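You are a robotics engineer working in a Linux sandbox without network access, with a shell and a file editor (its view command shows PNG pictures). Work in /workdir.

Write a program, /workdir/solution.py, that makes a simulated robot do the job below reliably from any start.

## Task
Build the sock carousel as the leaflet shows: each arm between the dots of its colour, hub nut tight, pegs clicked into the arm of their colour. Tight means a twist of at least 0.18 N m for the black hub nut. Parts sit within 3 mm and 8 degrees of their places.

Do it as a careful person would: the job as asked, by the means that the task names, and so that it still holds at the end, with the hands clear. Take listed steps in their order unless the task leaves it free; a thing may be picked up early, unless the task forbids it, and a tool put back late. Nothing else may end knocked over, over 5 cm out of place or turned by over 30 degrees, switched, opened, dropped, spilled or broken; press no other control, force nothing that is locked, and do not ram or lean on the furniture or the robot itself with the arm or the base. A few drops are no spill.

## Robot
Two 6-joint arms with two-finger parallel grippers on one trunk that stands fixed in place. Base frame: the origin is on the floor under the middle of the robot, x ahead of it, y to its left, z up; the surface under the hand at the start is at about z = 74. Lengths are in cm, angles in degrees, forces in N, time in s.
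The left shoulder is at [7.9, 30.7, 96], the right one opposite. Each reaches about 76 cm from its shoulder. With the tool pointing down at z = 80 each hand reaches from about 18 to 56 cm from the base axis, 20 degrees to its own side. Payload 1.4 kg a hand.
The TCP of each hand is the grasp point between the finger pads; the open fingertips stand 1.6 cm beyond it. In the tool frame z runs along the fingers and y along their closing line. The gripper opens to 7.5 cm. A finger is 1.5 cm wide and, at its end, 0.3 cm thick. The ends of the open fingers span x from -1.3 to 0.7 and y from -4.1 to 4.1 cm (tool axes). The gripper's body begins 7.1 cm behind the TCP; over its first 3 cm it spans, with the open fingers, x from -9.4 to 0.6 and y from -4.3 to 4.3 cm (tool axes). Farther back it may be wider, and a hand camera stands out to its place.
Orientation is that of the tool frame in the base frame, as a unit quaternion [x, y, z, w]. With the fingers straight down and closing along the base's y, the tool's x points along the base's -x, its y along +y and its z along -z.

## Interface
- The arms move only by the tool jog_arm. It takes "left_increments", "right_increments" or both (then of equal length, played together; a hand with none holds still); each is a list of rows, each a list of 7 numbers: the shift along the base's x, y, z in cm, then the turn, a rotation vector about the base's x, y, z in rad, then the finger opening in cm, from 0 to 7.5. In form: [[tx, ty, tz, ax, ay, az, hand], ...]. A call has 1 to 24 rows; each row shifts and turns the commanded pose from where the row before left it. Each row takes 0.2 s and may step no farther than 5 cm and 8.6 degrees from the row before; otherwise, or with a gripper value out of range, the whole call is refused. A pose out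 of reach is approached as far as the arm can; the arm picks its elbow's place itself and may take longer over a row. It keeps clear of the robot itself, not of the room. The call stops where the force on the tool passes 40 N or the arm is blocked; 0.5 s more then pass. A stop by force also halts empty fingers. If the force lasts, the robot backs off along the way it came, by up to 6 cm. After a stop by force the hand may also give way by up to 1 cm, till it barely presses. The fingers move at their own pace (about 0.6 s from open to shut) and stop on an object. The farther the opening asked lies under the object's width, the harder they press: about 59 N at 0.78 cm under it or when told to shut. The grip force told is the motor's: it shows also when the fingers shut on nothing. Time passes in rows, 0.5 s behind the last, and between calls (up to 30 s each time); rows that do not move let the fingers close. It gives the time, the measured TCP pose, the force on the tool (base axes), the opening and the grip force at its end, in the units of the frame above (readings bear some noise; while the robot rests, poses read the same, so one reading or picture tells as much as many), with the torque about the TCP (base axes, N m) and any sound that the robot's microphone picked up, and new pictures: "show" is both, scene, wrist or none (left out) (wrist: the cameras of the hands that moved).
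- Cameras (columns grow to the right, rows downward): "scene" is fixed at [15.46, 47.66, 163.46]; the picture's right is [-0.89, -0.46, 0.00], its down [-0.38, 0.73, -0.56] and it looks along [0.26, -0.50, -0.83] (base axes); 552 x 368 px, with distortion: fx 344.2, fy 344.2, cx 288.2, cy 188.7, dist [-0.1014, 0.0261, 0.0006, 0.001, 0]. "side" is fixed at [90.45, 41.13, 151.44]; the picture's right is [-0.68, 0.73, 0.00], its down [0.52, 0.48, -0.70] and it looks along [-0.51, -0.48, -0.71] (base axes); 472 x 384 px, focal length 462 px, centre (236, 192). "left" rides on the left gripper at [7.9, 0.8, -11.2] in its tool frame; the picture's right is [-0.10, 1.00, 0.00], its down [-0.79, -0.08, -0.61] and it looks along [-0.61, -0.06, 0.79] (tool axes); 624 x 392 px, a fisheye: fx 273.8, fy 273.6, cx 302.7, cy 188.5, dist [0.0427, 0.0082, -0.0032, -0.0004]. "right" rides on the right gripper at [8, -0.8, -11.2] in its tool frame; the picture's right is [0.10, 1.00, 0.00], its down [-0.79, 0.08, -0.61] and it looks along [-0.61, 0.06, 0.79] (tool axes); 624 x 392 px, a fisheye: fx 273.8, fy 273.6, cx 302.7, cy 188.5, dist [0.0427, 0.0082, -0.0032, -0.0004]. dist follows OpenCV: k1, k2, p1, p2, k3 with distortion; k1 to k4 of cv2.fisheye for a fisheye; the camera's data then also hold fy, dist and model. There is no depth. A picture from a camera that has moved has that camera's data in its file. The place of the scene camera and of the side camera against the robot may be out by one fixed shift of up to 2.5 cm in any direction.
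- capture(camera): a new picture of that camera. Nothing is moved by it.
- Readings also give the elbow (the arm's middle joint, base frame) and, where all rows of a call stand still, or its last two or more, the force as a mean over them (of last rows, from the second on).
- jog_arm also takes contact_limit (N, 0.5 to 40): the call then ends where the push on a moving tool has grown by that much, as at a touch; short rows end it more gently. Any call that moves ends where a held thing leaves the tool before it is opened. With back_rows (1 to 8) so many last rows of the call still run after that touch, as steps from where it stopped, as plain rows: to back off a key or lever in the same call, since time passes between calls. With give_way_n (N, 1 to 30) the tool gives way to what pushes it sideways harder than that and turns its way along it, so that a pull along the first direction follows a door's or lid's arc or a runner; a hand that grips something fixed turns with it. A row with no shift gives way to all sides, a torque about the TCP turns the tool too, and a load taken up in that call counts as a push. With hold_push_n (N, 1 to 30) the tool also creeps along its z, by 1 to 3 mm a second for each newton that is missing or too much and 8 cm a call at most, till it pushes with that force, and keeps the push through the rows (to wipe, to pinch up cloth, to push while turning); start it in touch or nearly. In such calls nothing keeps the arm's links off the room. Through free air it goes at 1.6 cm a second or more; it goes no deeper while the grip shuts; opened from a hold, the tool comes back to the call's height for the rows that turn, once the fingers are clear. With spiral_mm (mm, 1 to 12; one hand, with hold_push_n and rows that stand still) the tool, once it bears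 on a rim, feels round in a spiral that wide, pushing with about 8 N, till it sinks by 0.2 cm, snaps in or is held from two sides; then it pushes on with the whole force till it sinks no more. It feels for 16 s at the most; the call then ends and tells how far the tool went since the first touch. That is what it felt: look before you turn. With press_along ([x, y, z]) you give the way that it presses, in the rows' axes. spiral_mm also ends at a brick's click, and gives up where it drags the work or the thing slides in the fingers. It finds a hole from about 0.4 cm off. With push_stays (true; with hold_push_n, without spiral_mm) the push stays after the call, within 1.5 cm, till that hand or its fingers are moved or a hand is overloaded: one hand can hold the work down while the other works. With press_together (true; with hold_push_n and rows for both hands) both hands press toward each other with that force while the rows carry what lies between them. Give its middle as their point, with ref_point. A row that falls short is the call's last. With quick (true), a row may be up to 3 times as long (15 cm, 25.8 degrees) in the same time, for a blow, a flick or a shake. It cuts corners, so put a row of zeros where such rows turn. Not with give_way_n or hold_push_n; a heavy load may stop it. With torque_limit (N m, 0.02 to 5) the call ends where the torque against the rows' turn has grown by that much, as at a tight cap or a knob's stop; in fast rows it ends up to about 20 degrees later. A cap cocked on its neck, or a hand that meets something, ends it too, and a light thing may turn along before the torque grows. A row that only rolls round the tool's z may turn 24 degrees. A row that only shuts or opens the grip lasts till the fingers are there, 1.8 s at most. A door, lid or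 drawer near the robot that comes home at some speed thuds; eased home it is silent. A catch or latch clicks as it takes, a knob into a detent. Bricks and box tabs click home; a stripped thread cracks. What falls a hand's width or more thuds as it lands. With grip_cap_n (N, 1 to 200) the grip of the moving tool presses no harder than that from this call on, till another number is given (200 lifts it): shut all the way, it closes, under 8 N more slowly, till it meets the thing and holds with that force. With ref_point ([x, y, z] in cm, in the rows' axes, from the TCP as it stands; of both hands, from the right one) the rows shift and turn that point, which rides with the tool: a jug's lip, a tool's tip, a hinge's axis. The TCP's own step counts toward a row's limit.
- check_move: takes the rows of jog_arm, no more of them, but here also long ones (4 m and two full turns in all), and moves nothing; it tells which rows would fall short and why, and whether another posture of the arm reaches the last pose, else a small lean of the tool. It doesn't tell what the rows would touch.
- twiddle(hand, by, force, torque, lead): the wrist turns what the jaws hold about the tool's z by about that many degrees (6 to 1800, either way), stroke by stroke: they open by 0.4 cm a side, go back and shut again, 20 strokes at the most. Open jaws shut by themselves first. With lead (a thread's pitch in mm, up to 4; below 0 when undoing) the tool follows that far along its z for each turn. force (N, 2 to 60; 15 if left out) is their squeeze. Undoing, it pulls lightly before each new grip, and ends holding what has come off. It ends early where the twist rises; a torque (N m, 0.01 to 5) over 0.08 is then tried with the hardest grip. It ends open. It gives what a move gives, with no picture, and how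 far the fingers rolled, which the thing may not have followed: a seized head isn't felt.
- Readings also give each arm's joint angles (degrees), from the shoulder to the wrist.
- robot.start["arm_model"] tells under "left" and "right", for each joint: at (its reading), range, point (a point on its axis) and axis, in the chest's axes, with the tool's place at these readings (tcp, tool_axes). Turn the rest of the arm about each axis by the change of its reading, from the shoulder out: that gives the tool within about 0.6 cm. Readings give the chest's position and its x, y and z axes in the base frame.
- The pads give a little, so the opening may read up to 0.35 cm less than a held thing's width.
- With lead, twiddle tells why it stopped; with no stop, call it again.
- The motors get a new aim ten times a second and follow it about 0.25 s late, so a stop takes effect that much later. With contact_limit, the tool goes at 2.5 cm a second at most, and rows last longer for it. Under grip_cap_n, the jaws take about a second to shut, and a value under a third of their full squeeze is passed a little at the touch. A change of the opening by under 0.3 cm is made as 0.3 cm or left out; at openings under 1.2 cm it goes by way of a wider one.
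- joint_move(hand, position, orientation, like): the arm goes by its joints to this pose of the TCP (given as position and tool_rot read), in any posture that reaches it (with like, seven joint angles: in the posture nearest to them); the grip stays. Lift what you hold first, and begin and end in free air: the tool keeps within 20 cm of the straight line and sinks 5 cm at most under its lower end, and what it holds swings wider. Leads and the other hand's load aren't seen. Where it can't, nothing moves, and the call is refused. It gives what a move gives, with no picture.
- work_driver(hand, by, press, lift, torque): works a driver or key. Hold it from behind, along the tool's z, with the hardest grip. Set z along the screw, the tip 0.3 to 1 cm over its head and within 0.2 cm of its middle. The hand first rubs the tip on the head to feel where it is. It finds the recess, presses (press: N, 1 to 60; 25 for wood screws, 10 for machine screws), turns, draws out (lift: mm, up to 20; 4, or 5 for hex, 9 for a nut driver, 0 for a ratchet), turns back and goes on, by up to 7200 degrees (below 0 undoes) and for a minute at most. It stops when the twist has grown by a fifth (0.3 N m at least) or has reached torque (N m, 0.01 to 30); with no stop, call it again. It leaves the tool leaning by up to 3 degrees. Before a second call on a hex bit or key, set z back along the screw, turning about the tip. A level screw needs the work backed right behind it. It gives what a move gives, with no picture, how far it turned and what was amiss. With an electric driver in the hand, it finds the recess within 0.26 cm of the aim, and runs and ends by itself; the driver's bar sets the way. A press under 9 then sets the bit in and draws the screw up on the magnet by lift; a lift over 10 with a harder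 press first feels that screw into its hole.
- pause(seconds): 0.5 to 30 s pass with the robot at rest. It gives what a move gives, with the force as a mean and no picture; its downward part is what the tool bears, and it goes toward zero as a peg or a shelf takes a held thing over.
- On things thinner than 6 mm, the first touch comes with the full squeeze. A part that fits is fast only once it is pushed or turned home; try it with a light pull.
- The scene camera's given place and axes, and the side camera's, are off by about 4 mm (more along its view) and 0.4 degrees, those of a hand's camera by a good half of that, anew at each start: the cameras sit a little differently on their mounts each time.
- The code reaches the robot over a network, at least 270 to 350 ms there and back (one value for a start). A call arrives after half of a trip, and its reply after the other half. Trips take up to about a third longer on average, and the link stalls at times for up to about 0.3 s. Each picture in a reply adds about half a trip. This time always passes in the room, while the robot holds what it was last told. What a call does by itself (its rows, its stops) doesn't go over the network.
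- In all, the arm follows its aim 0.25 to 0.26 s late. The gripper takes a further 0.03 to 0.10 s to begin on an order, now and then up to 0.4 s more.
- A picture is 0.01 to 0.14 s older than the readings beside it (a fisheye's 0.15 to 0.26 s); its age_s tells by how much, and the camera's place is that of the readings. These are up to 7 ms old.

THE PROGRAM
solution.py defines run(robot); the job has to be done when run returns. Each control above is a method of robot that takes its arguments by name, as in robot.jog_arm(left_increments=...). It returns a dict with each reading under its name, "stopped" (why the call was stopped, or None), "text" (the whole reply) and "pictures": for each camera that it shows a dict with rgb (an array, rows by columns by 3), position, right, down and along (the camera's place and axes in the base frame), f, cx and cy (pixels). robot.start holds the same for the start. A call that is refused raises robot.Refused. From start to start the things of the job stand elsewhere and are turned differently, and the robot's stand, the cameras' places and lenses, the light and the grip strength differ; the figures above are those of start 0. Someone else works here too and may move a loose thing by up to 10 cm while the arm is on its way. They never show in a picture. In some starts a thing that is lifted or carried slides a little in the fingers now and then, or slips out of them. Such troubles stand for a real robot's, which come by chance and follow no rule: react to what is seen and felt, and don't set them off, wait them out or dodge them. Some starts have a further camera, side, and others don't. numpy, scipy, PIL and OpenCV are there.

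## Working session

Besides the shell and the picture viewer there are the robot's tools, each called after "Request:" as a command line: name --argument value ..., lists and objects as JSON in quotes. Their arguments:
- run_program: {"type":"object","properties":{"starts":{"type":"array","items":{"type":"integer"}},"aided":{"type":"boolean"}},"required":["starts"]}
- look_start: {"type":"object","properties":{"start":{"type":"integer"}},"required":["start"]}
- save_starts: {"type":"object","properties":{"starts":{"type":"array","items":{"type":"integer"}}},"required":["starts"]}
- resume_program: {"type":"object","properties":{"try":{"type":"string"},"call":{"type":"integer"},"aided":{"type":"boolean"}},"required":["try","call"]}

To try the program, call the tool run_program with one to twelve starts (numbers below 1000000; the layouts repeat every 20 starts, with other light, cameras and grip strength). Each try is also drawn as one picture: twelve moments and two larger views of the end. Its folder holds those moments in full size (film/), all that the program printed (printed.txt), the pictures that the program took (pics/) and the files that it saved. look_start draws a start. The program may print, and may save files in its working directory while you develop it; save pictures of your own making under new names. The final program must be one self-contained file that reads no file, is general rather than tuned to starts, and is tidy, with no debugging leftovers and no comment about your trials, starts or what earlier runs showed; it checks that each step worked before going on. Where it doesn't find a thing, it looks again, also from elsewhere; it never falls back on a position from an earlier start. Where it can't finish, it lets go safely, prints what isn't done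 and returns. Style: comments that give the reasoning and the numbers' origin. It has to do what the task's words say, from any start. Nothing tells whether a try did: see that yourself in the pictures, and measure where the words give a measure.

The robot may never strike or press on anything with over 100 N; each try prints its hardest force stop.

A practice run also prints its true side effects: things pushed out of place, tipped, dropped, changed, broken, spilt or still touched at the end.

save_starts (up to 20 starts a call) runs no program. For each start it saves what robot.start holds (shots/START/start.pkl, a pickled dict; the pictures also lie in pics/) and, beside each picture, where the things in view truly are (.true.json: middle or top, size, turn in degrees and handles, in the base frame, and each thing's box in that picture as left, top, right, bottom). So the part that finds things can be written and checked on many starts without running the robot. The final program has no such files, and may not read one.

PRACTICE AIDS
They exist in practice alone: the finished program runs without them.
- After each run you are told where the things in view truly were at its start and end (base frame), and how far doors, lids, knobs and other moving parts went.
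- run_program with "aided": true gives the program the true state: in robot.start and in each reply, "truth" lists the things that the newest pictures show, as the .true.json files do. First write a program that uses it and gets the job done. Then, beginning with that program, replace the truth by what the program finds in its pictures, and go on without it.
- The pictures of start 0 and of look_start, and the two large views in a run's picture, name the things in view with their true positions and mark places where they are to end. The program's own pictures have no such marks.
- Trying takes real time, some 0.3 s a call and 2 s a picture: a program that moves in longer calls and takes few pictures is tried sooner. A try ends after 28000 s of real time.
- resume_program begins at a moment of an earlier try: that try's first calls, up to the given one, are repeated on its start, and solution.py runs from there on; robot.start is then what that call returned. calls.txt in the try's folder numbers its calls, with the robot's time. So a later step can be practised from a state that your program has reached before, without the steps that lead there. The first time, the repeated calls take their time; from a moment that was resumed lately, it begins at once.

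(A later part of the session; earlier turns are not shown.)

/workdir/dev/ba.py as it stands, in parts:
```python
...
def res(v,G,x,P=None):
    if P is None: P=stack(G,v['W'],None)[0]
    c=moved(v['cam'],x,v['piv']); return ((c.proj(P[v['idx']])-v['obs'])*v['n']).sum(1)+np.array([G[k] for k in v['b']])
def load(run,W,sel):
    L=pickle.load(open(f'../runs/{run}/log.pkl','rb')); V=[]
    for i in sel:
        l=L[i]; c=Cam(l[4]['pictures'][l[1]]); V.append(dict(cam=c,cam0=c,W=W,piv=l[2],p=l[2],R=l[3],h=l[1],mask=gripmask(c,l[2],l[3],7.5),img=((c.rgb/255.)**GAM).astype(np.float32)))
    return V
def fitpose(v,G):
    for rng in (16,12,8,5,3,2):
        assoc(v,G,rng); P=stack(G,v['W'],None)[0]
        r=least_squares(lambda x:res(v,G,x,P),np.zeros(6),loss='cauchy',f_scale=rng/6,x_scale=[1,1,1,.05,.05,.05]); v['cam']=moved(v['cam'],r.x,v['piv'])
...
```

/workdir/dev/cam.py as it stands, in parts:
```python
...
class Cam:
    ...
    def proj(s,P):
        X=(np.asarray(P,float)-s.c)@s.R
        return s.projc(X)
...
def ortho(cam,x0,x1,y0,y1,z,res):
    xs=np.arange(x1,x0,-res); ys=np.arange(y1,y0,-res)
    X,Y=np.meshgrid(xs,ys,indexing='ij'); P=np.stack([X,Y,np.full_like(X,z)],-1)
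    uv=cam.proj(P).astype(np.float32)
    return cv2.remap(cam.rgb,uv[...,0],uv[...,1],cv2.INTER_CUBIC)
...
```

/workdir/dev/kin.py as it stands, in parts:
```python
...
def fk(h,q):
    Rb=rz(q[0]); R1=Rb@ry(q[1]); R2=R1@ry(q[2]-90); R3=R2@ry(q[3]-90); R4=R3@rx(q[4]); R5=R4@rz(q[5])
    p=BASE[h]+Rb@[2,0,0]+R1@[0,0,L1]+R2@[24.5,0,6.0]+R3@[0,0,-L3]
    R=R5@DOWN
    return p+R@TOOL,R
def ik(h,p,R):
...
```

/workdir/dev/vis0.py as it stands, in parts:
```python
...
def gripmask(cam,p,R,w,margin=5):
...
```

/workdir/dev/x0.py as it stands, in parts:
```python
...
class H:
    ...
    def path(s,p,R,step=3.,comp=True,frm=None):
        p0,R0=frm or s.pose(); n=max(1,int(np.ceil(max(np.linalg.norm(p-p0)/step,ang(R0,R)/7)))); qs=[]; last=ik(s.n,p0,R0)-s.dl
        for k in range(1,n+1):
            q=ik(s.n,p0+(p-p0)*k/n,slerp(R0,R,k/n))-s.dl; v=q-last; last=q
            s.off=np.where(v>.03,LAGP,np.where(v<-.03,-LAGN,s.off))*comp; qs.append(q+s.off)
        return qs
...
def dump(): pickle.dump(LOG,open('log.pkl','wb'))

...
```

View /tmp/a.png

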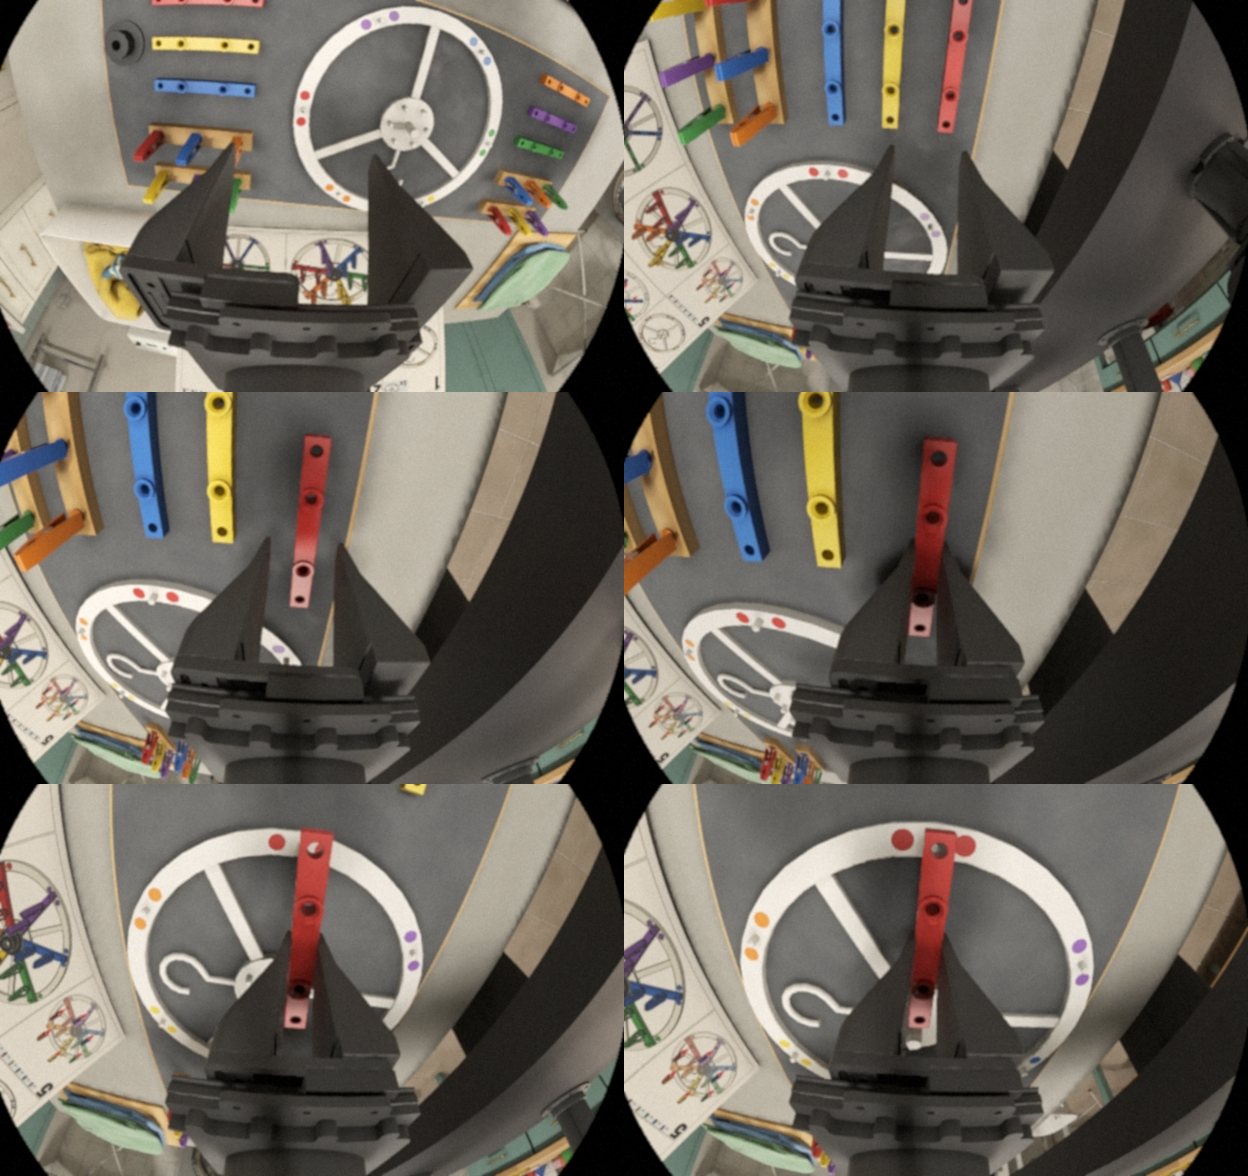

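View /tmp/b.png

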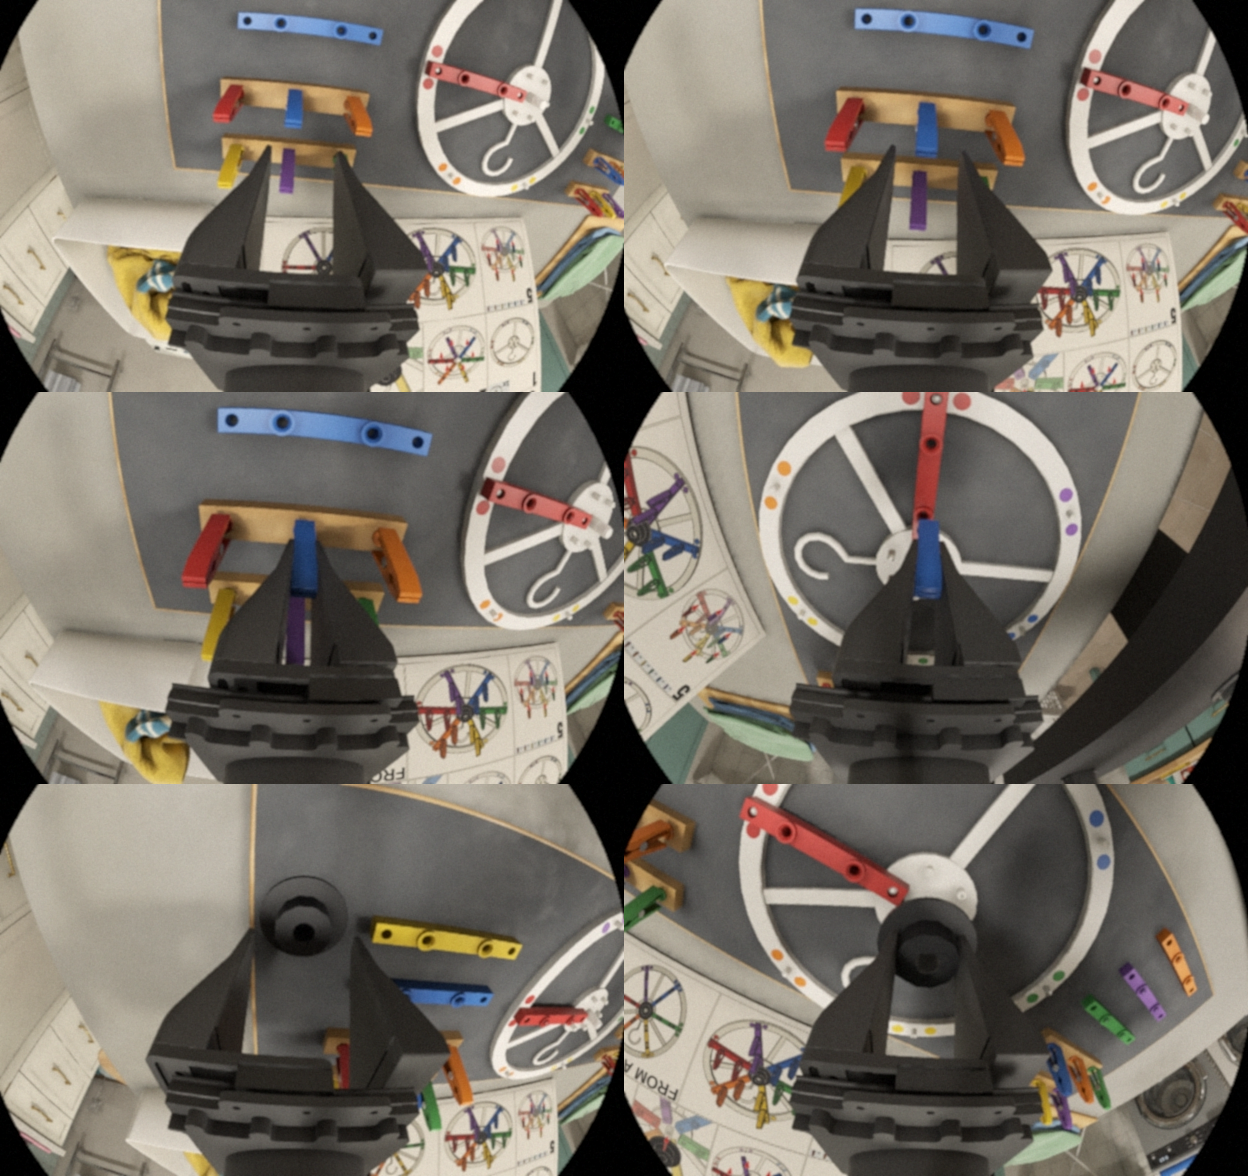

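```bash
cd /workdir/dev; python - <<'E'
import pickle,numpy as np,cv2
from PIL import Image
print({k:round(float(v),3) for k,v in pickle.load(open('/tmp/ba.pkl','rb'))[0].items()})
def im(run,i):
    l=pickle.load(open(f'../runs/{run}/log.pkl','rb'))[i]; return l[4]['pictures'][l[1]]['rgb']
S=[('008_start9',10),('008_start9',11),('010_start9',8),('010_start9',9),('010_start9',10),('010_start9',2)]
A=[im(*s) for s in S]
Image.fromarray(np.vstack([np.hstack(A[i:i+2]) for i in (0,2,4)])).save('/tmp/a.png')
E
python reach2.py
```

```text
{'Ro': 14.182, 'Ri': 12.429, 'zt': 75.694, 'rd': 13.212, 'od': 1.622, 'rr': 0.61, 'Rh': 3.579, 'zh': 75.643, 'ws': 0.583, 'zs': 75.351, 'ah': 76.087, 'aw': 0.69, 'al': 6.1, 'hx': 5.3, 'hr': 0.35, 'wx': 1.508, 'wy': -0.006, 'wa': 0.0, 'bw': 0.077, 'bc': -0.104, 'bd': -0.325, 'bh': 0.0}
wheel [39. -6.  0.]
green   arm  l  0 r 30 | exact in r 0 out l 0 | cross in l 0 out r 0 | free in l 0 out r 0
yellow  arm  l 50 r  5 | exact in r 0 out l 0 | cross in r 0 out l15 | free in l 0 out r 0
orange  arm  l 25 r 15 | exact in l20 out r 0 | cross in r45 out r 0 | free in l20 out r 0
red     arm  l 45 r  0 | exact in l20 out r 0 | cross in l20 out r 0 | free in l20 out r 0
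purple  arm  l  0 r 25 | exact in l 0 out r 0 | cross in l 5 out r 0 | free in l 0 out r 0
blue    arm  l 99 r  0 | exact in l 0 out r 0 | cross in l 0 out r 0 | free in l 0 out r 0
wheel [44. -6.  0.]
green   arm  l  0 r 40 | exact in r10 out l 0 | cross in r 5 out l 0 | free in r10 out l 0
yellow  arm  l 99 r 15 | exact in l35 out r25 | cross in r 0 out l25 | free in r10 out l25
orange  arm  l 30 r 25 | exact in l30 out r10 | cross in r 5 out l99 | free in l30 out r 0
red     arm  l 50 r  0 | exact in l30 out r 0 | cross in l30 out r 0 | free in l25 out r 0
purple  arm  l  0 r 30 | exact in r10 out l10 | cross in r 0 out l10 | free in r10 out l10
blue    arm  l 99 r  0 | exact in r 0 out l 0 | cross in l 0 out r 0 | free in l 0 out r 0
wheel [ 44. -11.   0.]
green   arm  l 10 r 30 | exact in r10 out l 5 | cross in r 0 out l 5 | free in r10 out l 0
yellow  arm  l 99 r 10 | exact in r10 out l99 | cross in r 0 out l35 | free in r10 out l30
orange  arm  l 40 r 10 | exact in l35 out r 5 | cross in r 0 out r50 | free in l35 out r 0
red     arm  l 99 r  0 | exact in l40 out r 0 | cross in l45 out r 0 | free in l35 out r 0
purple  arm  l 99 r 20 | exact in l99 out r10 | cross in r 0 out l20 | free in r10 out l20
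blue    arm  l 99 r  0 | exact in r 0 out l 5 | cross in l 0 out r 0 | free in l 5 out r 0
wheel [ 44. -16.   0.]
green   arm  l 20 r 20 | exact in r10 out l15 | cross in r 0 out l15 | free in r10 out l15
yellow  arm  l 99 r  5 | exact in r50 out r15 | cross in l35 out r 0 | free in l35 out r15
orange  arm  l 99 r  0 | exact in r 0 out r35 | cross in r40 out r 0 | free in r35 out r 0
red     arm  l 99 r  0 | exact in r40 out r 0 | cross in r50 out r 0 | free in r40 out r 0
purple  arm  l 99 r  5 | exact in l99 out r10 | cross in l30 out r 0 | free in l30 out r10
blue    arm  l 99 r  0 | exact in r 0 out l10 | cross in r 0 out l10 | free in r 0 out l10
wheel [ 49. -11.   0.]
green   arm  l 20 r 40 | exact in r20 out l20 | cross in l99 out l20 | free in r20 out l20
yellow  arm  l 99 r 20 | exact in r25 out l99 | cross in l99 out l99 | free in l35 out r30
orange  arm  l 50 r 20 | exact in l45 out r25 | cross in r10 out l99 | free in l45 out r20
red     arm  l 99 r  0 | exact in l99 out r10 | cross in l99 out r 0 | free in l40 out r10
purple  arm  l 99 r 30 | exact in l99 out r20 | cross in l99 out l99 | free in l30 out r20
blue    arm  l 99 r  0 | exact in r 5 out l15 | cross in r 0 out l 0 | free in r 5 out l15
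wheel [49. -1.  0.]
green   arm  l  0 r 99 | exact in r30 out l 5 | cross in l99 out l 5 | free in r25 out l 5
yellow  arm  l 99 r 30 | exact in l35 out r40 | cross in l99 out l99 | free in r30 out l30
orange  arm  l 35 r 40 | exact in l30 out r40 | cross in r25 out l99 | free in l30 out r30
red     arm  l 45 r  0 | exact in l35 out r 5 | cross in l99 out r 5 | free in l25 out r 5
purple  arm  l  0 r 50 | exact in l20 out r20 | cross in l99 out l99 | free in l20 out r20
blue    arm  l 99 r  0 | exact in l10 out r 5 | cross in l 0 out r 5 | free in l10 out r 5
wheel [49.  4.  0.]
green   arm  l  0 r 99 | exact in r40 out l 5 | cross in l99 out l 0 | free in r30 out l 5
yellow  arm  l 45 r 40 | exact in r35 out l35 | cross in l99 out l99 | free in r35 out l25
orange  arm  l 30 r 99 | exact in r50 out l35 | cross in r30 out l99 | free in l25 out r35
red     arm  l 35 r  5 | exact in l25 out r 5 | cross in l99 out r10 | free in l20 out r 5
purple  arm  l  0 r 99 | exact in l20 out r20 | cross in l99 out l99 | free in l20 out r20
blue    arm  l 99 r  0 | exact in l 5 out r30 | cross in l 0 out r15 | free in l 5 out r15
```

View /tmp/a.png

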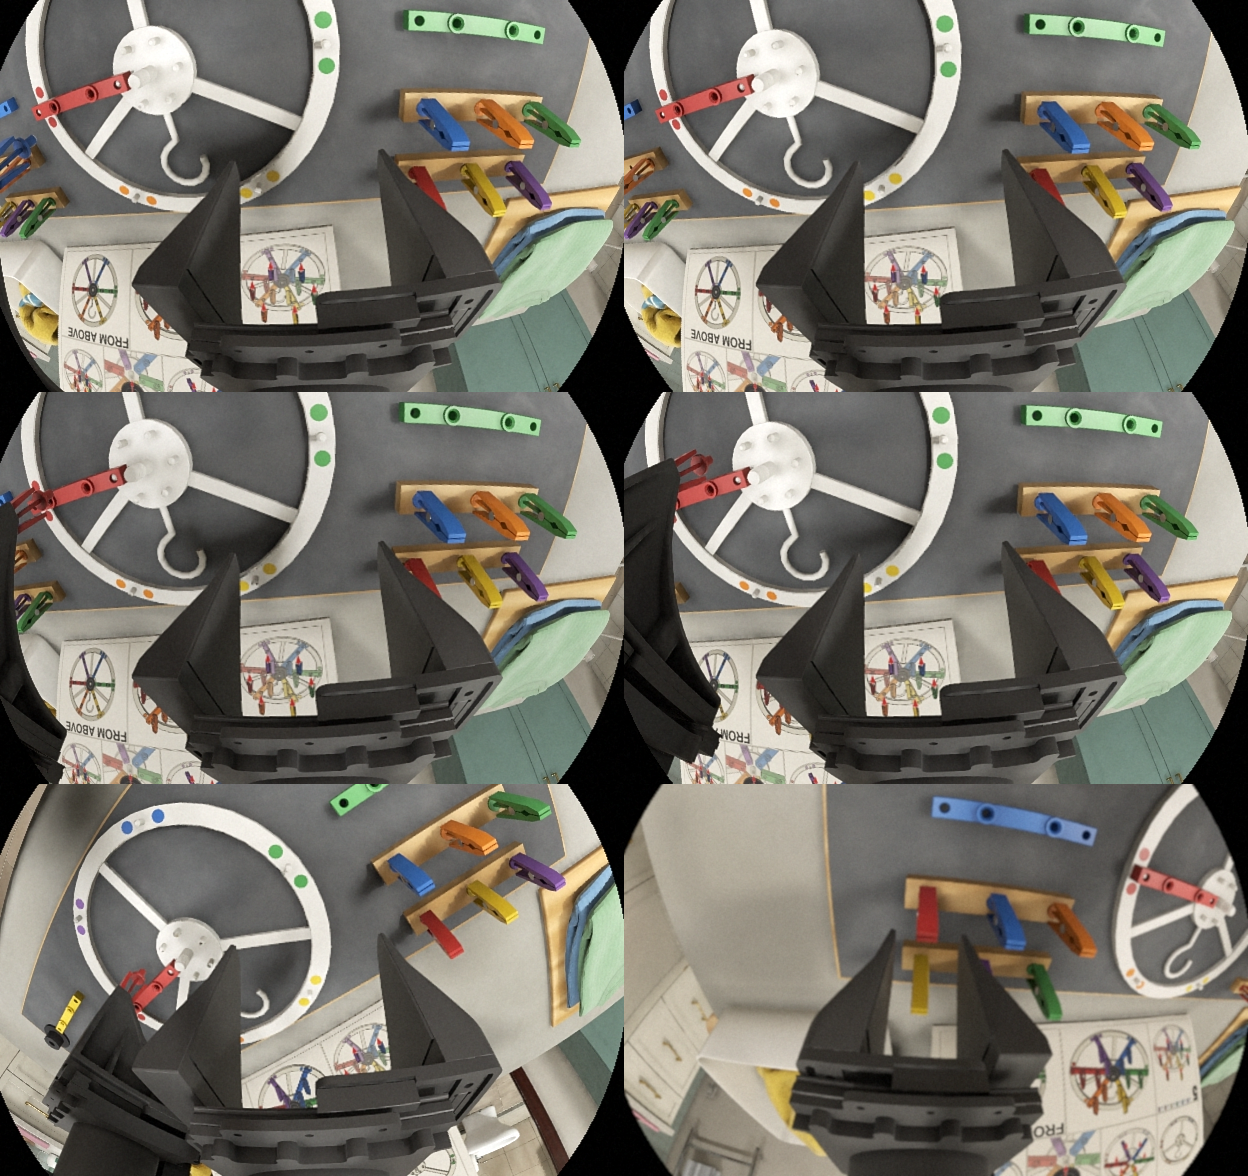

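```bash
cd /workdir/dev; cat > /tmp/t1.py <<'E'
import sys; sys.path.insert(0,'/workdir/dev'); sys.argv=['x','2.2']
from ba import *
import ba
G=pickle.load(open('/tmp/ba.pkl','rb'))[0]; ba.GONE+=['red']
def get(run,i,dl=None):
    l=pickle.load(open(f'../runs/{run}/log.pkl','rb'))[i]; h=l[1]; c=Cam(l[4]['pictures'][h]); c0=copy.copy(c)
    dl=l[6] if dl is None else np.array(dl); P,Q=fk(h,ik(h,l[2],l[3])+dl); dR=Q@l[3].T; c.R=dR@c0.R; c.c=P+dR@(c0.c-l[2])
    v=dict(cam=c,W=(37.5,-6),piv=P,mask=gripmask(c0,l[2],l[3],l[5]),img=((c.rgb/255.)**2.2).astype(np.float32)); fitpose(v,G); print(len(v['idx']),np.median(np.abs(res(v,G,np.zeros(6)))),v['cam'].c); return v['cam']
cs=[get('008_start9',10,[-1.5,0,1.3,-2.5,2.8,-1.4]),get('010_start9',8,[-1.5,0,1.3,-2.5,2.8,-1.4]),get('008_start9',2),get('010_start9',2)]
def plane(c,o,u,v,nu,nv,res):
    a,b=np.meshgrid(np.arange(-nu,nu,res),np.arange(nv[1],nv[0],-res)); P=np.array(o)+a[...,None]*np.array(u)+b[...,None]*np.array(v)
    uv=c.proj(P).astype(np.float32); im=cv2.remap(c.rgb,uv[...,0],uv[...,1],cv2.INTER_CUBIC)
    for k in np.arange(-2,2.1,1): im[::6,int((k+nu)/res)]=255
    for k in range(int(nv[0])+1,int(nv[1])+1): im[min(len(im)-1,int((nv[1]-k)/res)),::6]=255
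    return im
out=[]
for c in cs[:2]:
    for (x,y) in ((44,14.5),(44,19.7),(44,24.9),(50,24.9)): out.append(plane(c,[x,y-.55,0],[1,0,0],[0,0,1],2.2,(74.5,83.2),1/70))
Image.fromarray(np.vstack([np.hstack(out[:4]),np.hstack(out[4:])])).save('/tmp/a.png')
o=[ortho(cs[0],40,56,9,34,z,.04) for z in (74.88,76.0)]+[ortho(cs[2],40,56,-46,-21,z,.04) for z in (74.88,76.0)]
for im in o: im[::25,::5]=255; im[::5,::25]=255
Image.fromarray(np.vstack([np.hstack(o[:2]),np.hstack(o[2:])])).save('/tmp/b.png')
pickle.dump(cs,open('/tmp/cs.pkl','wb'))
E
python /tmp/t1.py
```

```text
202 0.13625496190566272 [36.42  6.04 95.31]
193 0.1477268495009764 [36.36  6.1  95.28]
162 0.26062275970132076 [ 36.39 -32.45  95.65]
140 0.22646093799820022 [ 36.3  -37.55  95.67]
```

View /tmp/a.png

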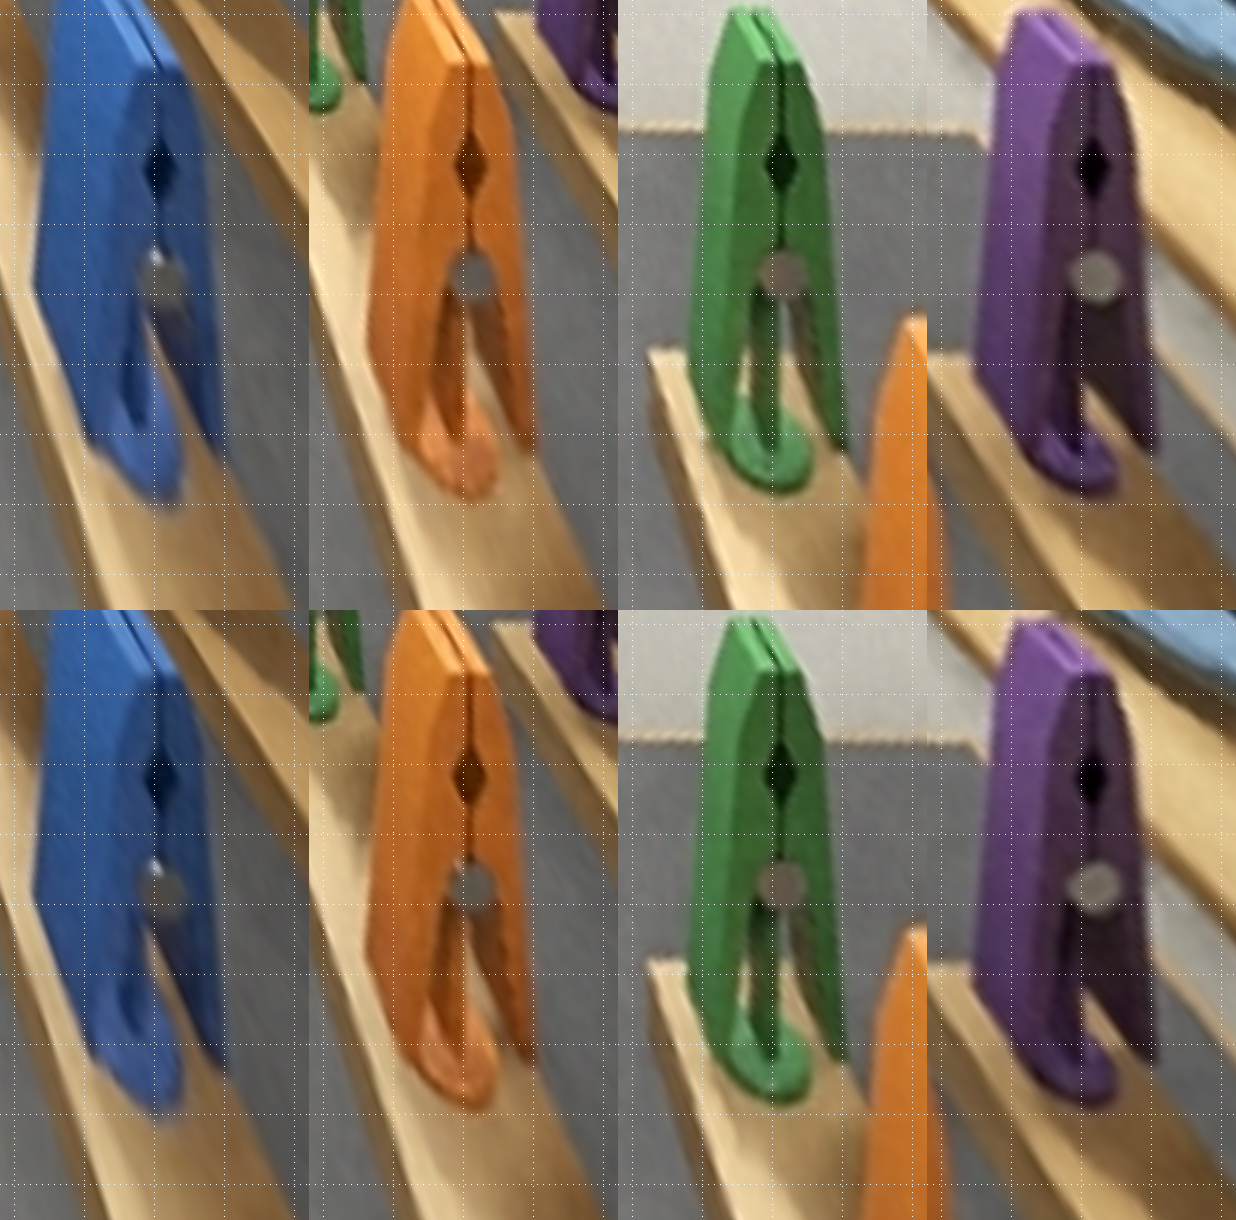

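View /tmp/b.png

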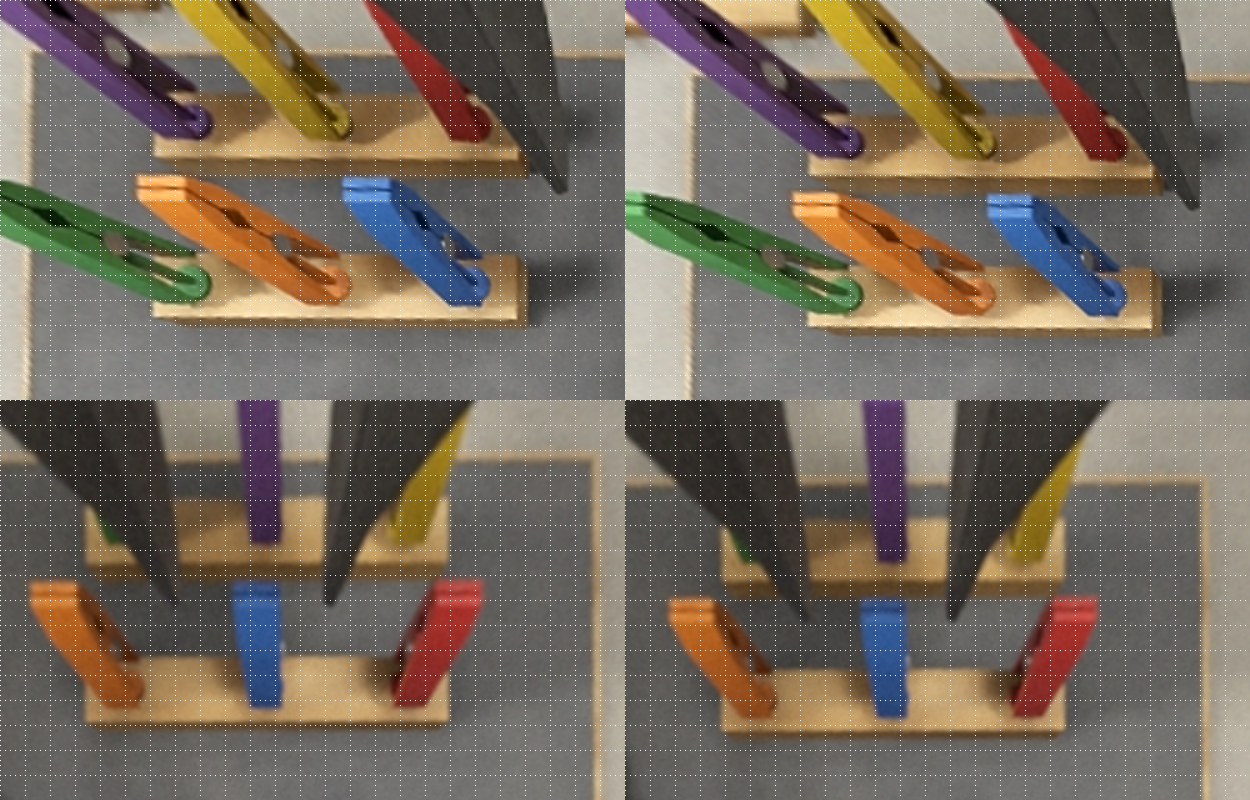

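```bash
cd /workdir/dev; python - <<'E'
import pickle,numpy as np,cv2
from PIL import Image
A=[];B=[]
for s in range(20):
    d=pickle.load(open(f'../shots/{s}/start.pkl','rb')); print(s,d['chest position'],d['left_position'],d['right_position'],d['pictures']['left']['rgb'].shape,d['pictures']['left']['f'],d['pictures']['left']['cx'],d['pictures']['right']['cx'],d['pictures']['right']['cy'])
    A.append(cv2.resize(d['pictures']['scene']['rgb'],(312,208),interpolation=cv2.INTER_AREA)); B.append(cv2.resize(d['pictures']['left']['rgb'],(312,196),interpolation=cv2.INTER_AREA))
Image.fromarray(np.vstack([np.hstack(A[i:i+4]) for i in range(0,20,4)])).save('/tmp/a.png')
Image.fromarray(np.vstack([np.hstack(B[i:i+4]) for i in range(0,20,4)])).save('/tmp/b.png')
E
```

```text
0 [-0.01, -0.01, 96.01] [29.49, 39.99, 95.94] [25.35, -59.02, 96.3] (392, 624, 3) 273.8 302.7 302.7 188.5
1 [0.01, -0.02, 96.0] [29.64, 40.08, 96.01] [20.73, -51.15, 100.47] (392, 624, 3) 273.8 302.7 302.7 188.5
2 [0.0, -0.02, 96.0] [27.17, 44.75, 99.93] [25.25, -47.51, 95.93] (392, 624, 3) 273.8 302.7 302.7 188.5
3 [0.01, -0.02, 95.99] [28.52, 41.85, 96.04] [22.67, -50.0, 96.03] (392, 624, 3) 273.8 302.7 302.7 188.5
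4 [-0.01, 0.01, 96.01] [32.06, 8.59, 96.33] [30.93, -24.69, 100.07] (392, 624, 3) 273.8 302.7 302.7 188.5
5 [-0.01, 0.01, 96.0] [25.66, 46.79, 95.93] [26.63, -45.62, 95.98] (392, 624, 3) 273.8 302.7 302.7 188.5
6 [-0.01, 0.01, 96.0] [28.88, 41.8, 97.97] [31.14, -24.59, 99.57] (392, 624, 3) 273.8 302.7 302.7 188.5
7 [0.01, -0.0, 96.0] [30.46, 37.82, 96.06] [18.38, -52.05, 100.78] (392, 624, 3) 273.8 302.7 302.7 188.5
8 [0.0, -0.02, 96.0] [26.2, 47.17, 101.67] [26.92, -45.61, 100.56] (392, 624, 3) 273.8 302.7 302.7 188.5
9 [-0.0, 0.02, 96.0] [28.83, 41.78, 98.21] [22.69, -50.01, 102.31] (392, 624, 3) 273.8 302.7 302.7 188.5
10 [0.0, 0.01, 96.02] [27.34, 44.77, 95.92] [25.19, -47.42, 95.91] (392, 624, 3) 273.8 302.7 302.7 188.5
11 [-0.01, 0.01, 95.98] [26.05, 47.32, 100.59] [26.92, -45.7, 95.86] (392, 624, 3) 273.8 302.7 302.7 188.5
12 [0.0, 0.03, 95.98] [28.53, 41.85, 95.96] [36.41, -28.83, 96.14] (392, 624, 3) 273.8 302.7 302.7 188.5
13 [-0.0, -0.01, 96.0] [28.65, 42.59, 99.23] [23.09, -49.44, 100.46] (392, 624, 3) 273.8 302.7 302.7 188.5
14 [0.01, 0.02, 96.01] [28.78, 41.88, 96.0] [22.94, -50.35, 95.94] (392, 624, 3) 273.8 302.7 302.7 188.5
15 [0.0, -0.01, 96.0] [29.04, 41.75, 96.03] [33.93, -25.69, 96.25] (392, 624, 3) 273.8 302.7 302.7 188.5
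16 [-0.0, 0.01, 96.01] [25.64, 47.31, 95.98] [26.35, -45.32, 95.94] (392, 624, 3) 273.8 302.7 302.7 188.5
17 [0.01, 0.0, 96.01] [28.89, 42.11, 96.02] [23.04, -50.44, 95.95] (392, 624, 3) 273.8 302.7 302.7 188.5
18 [-0.0, -0.01, 95.99] [25.94, 46.76, 95.87] [26.86, -45.37, 95.92] (392, 624, 3) 273.8 302.7 302.7 188.5
19 [0.01, 0.02, 95.99] [29.75, 40.55, 100.3] [21.51, -51.0, 102.45] (392, 624, 3) 273.8 302.7 302.7 188.5
```

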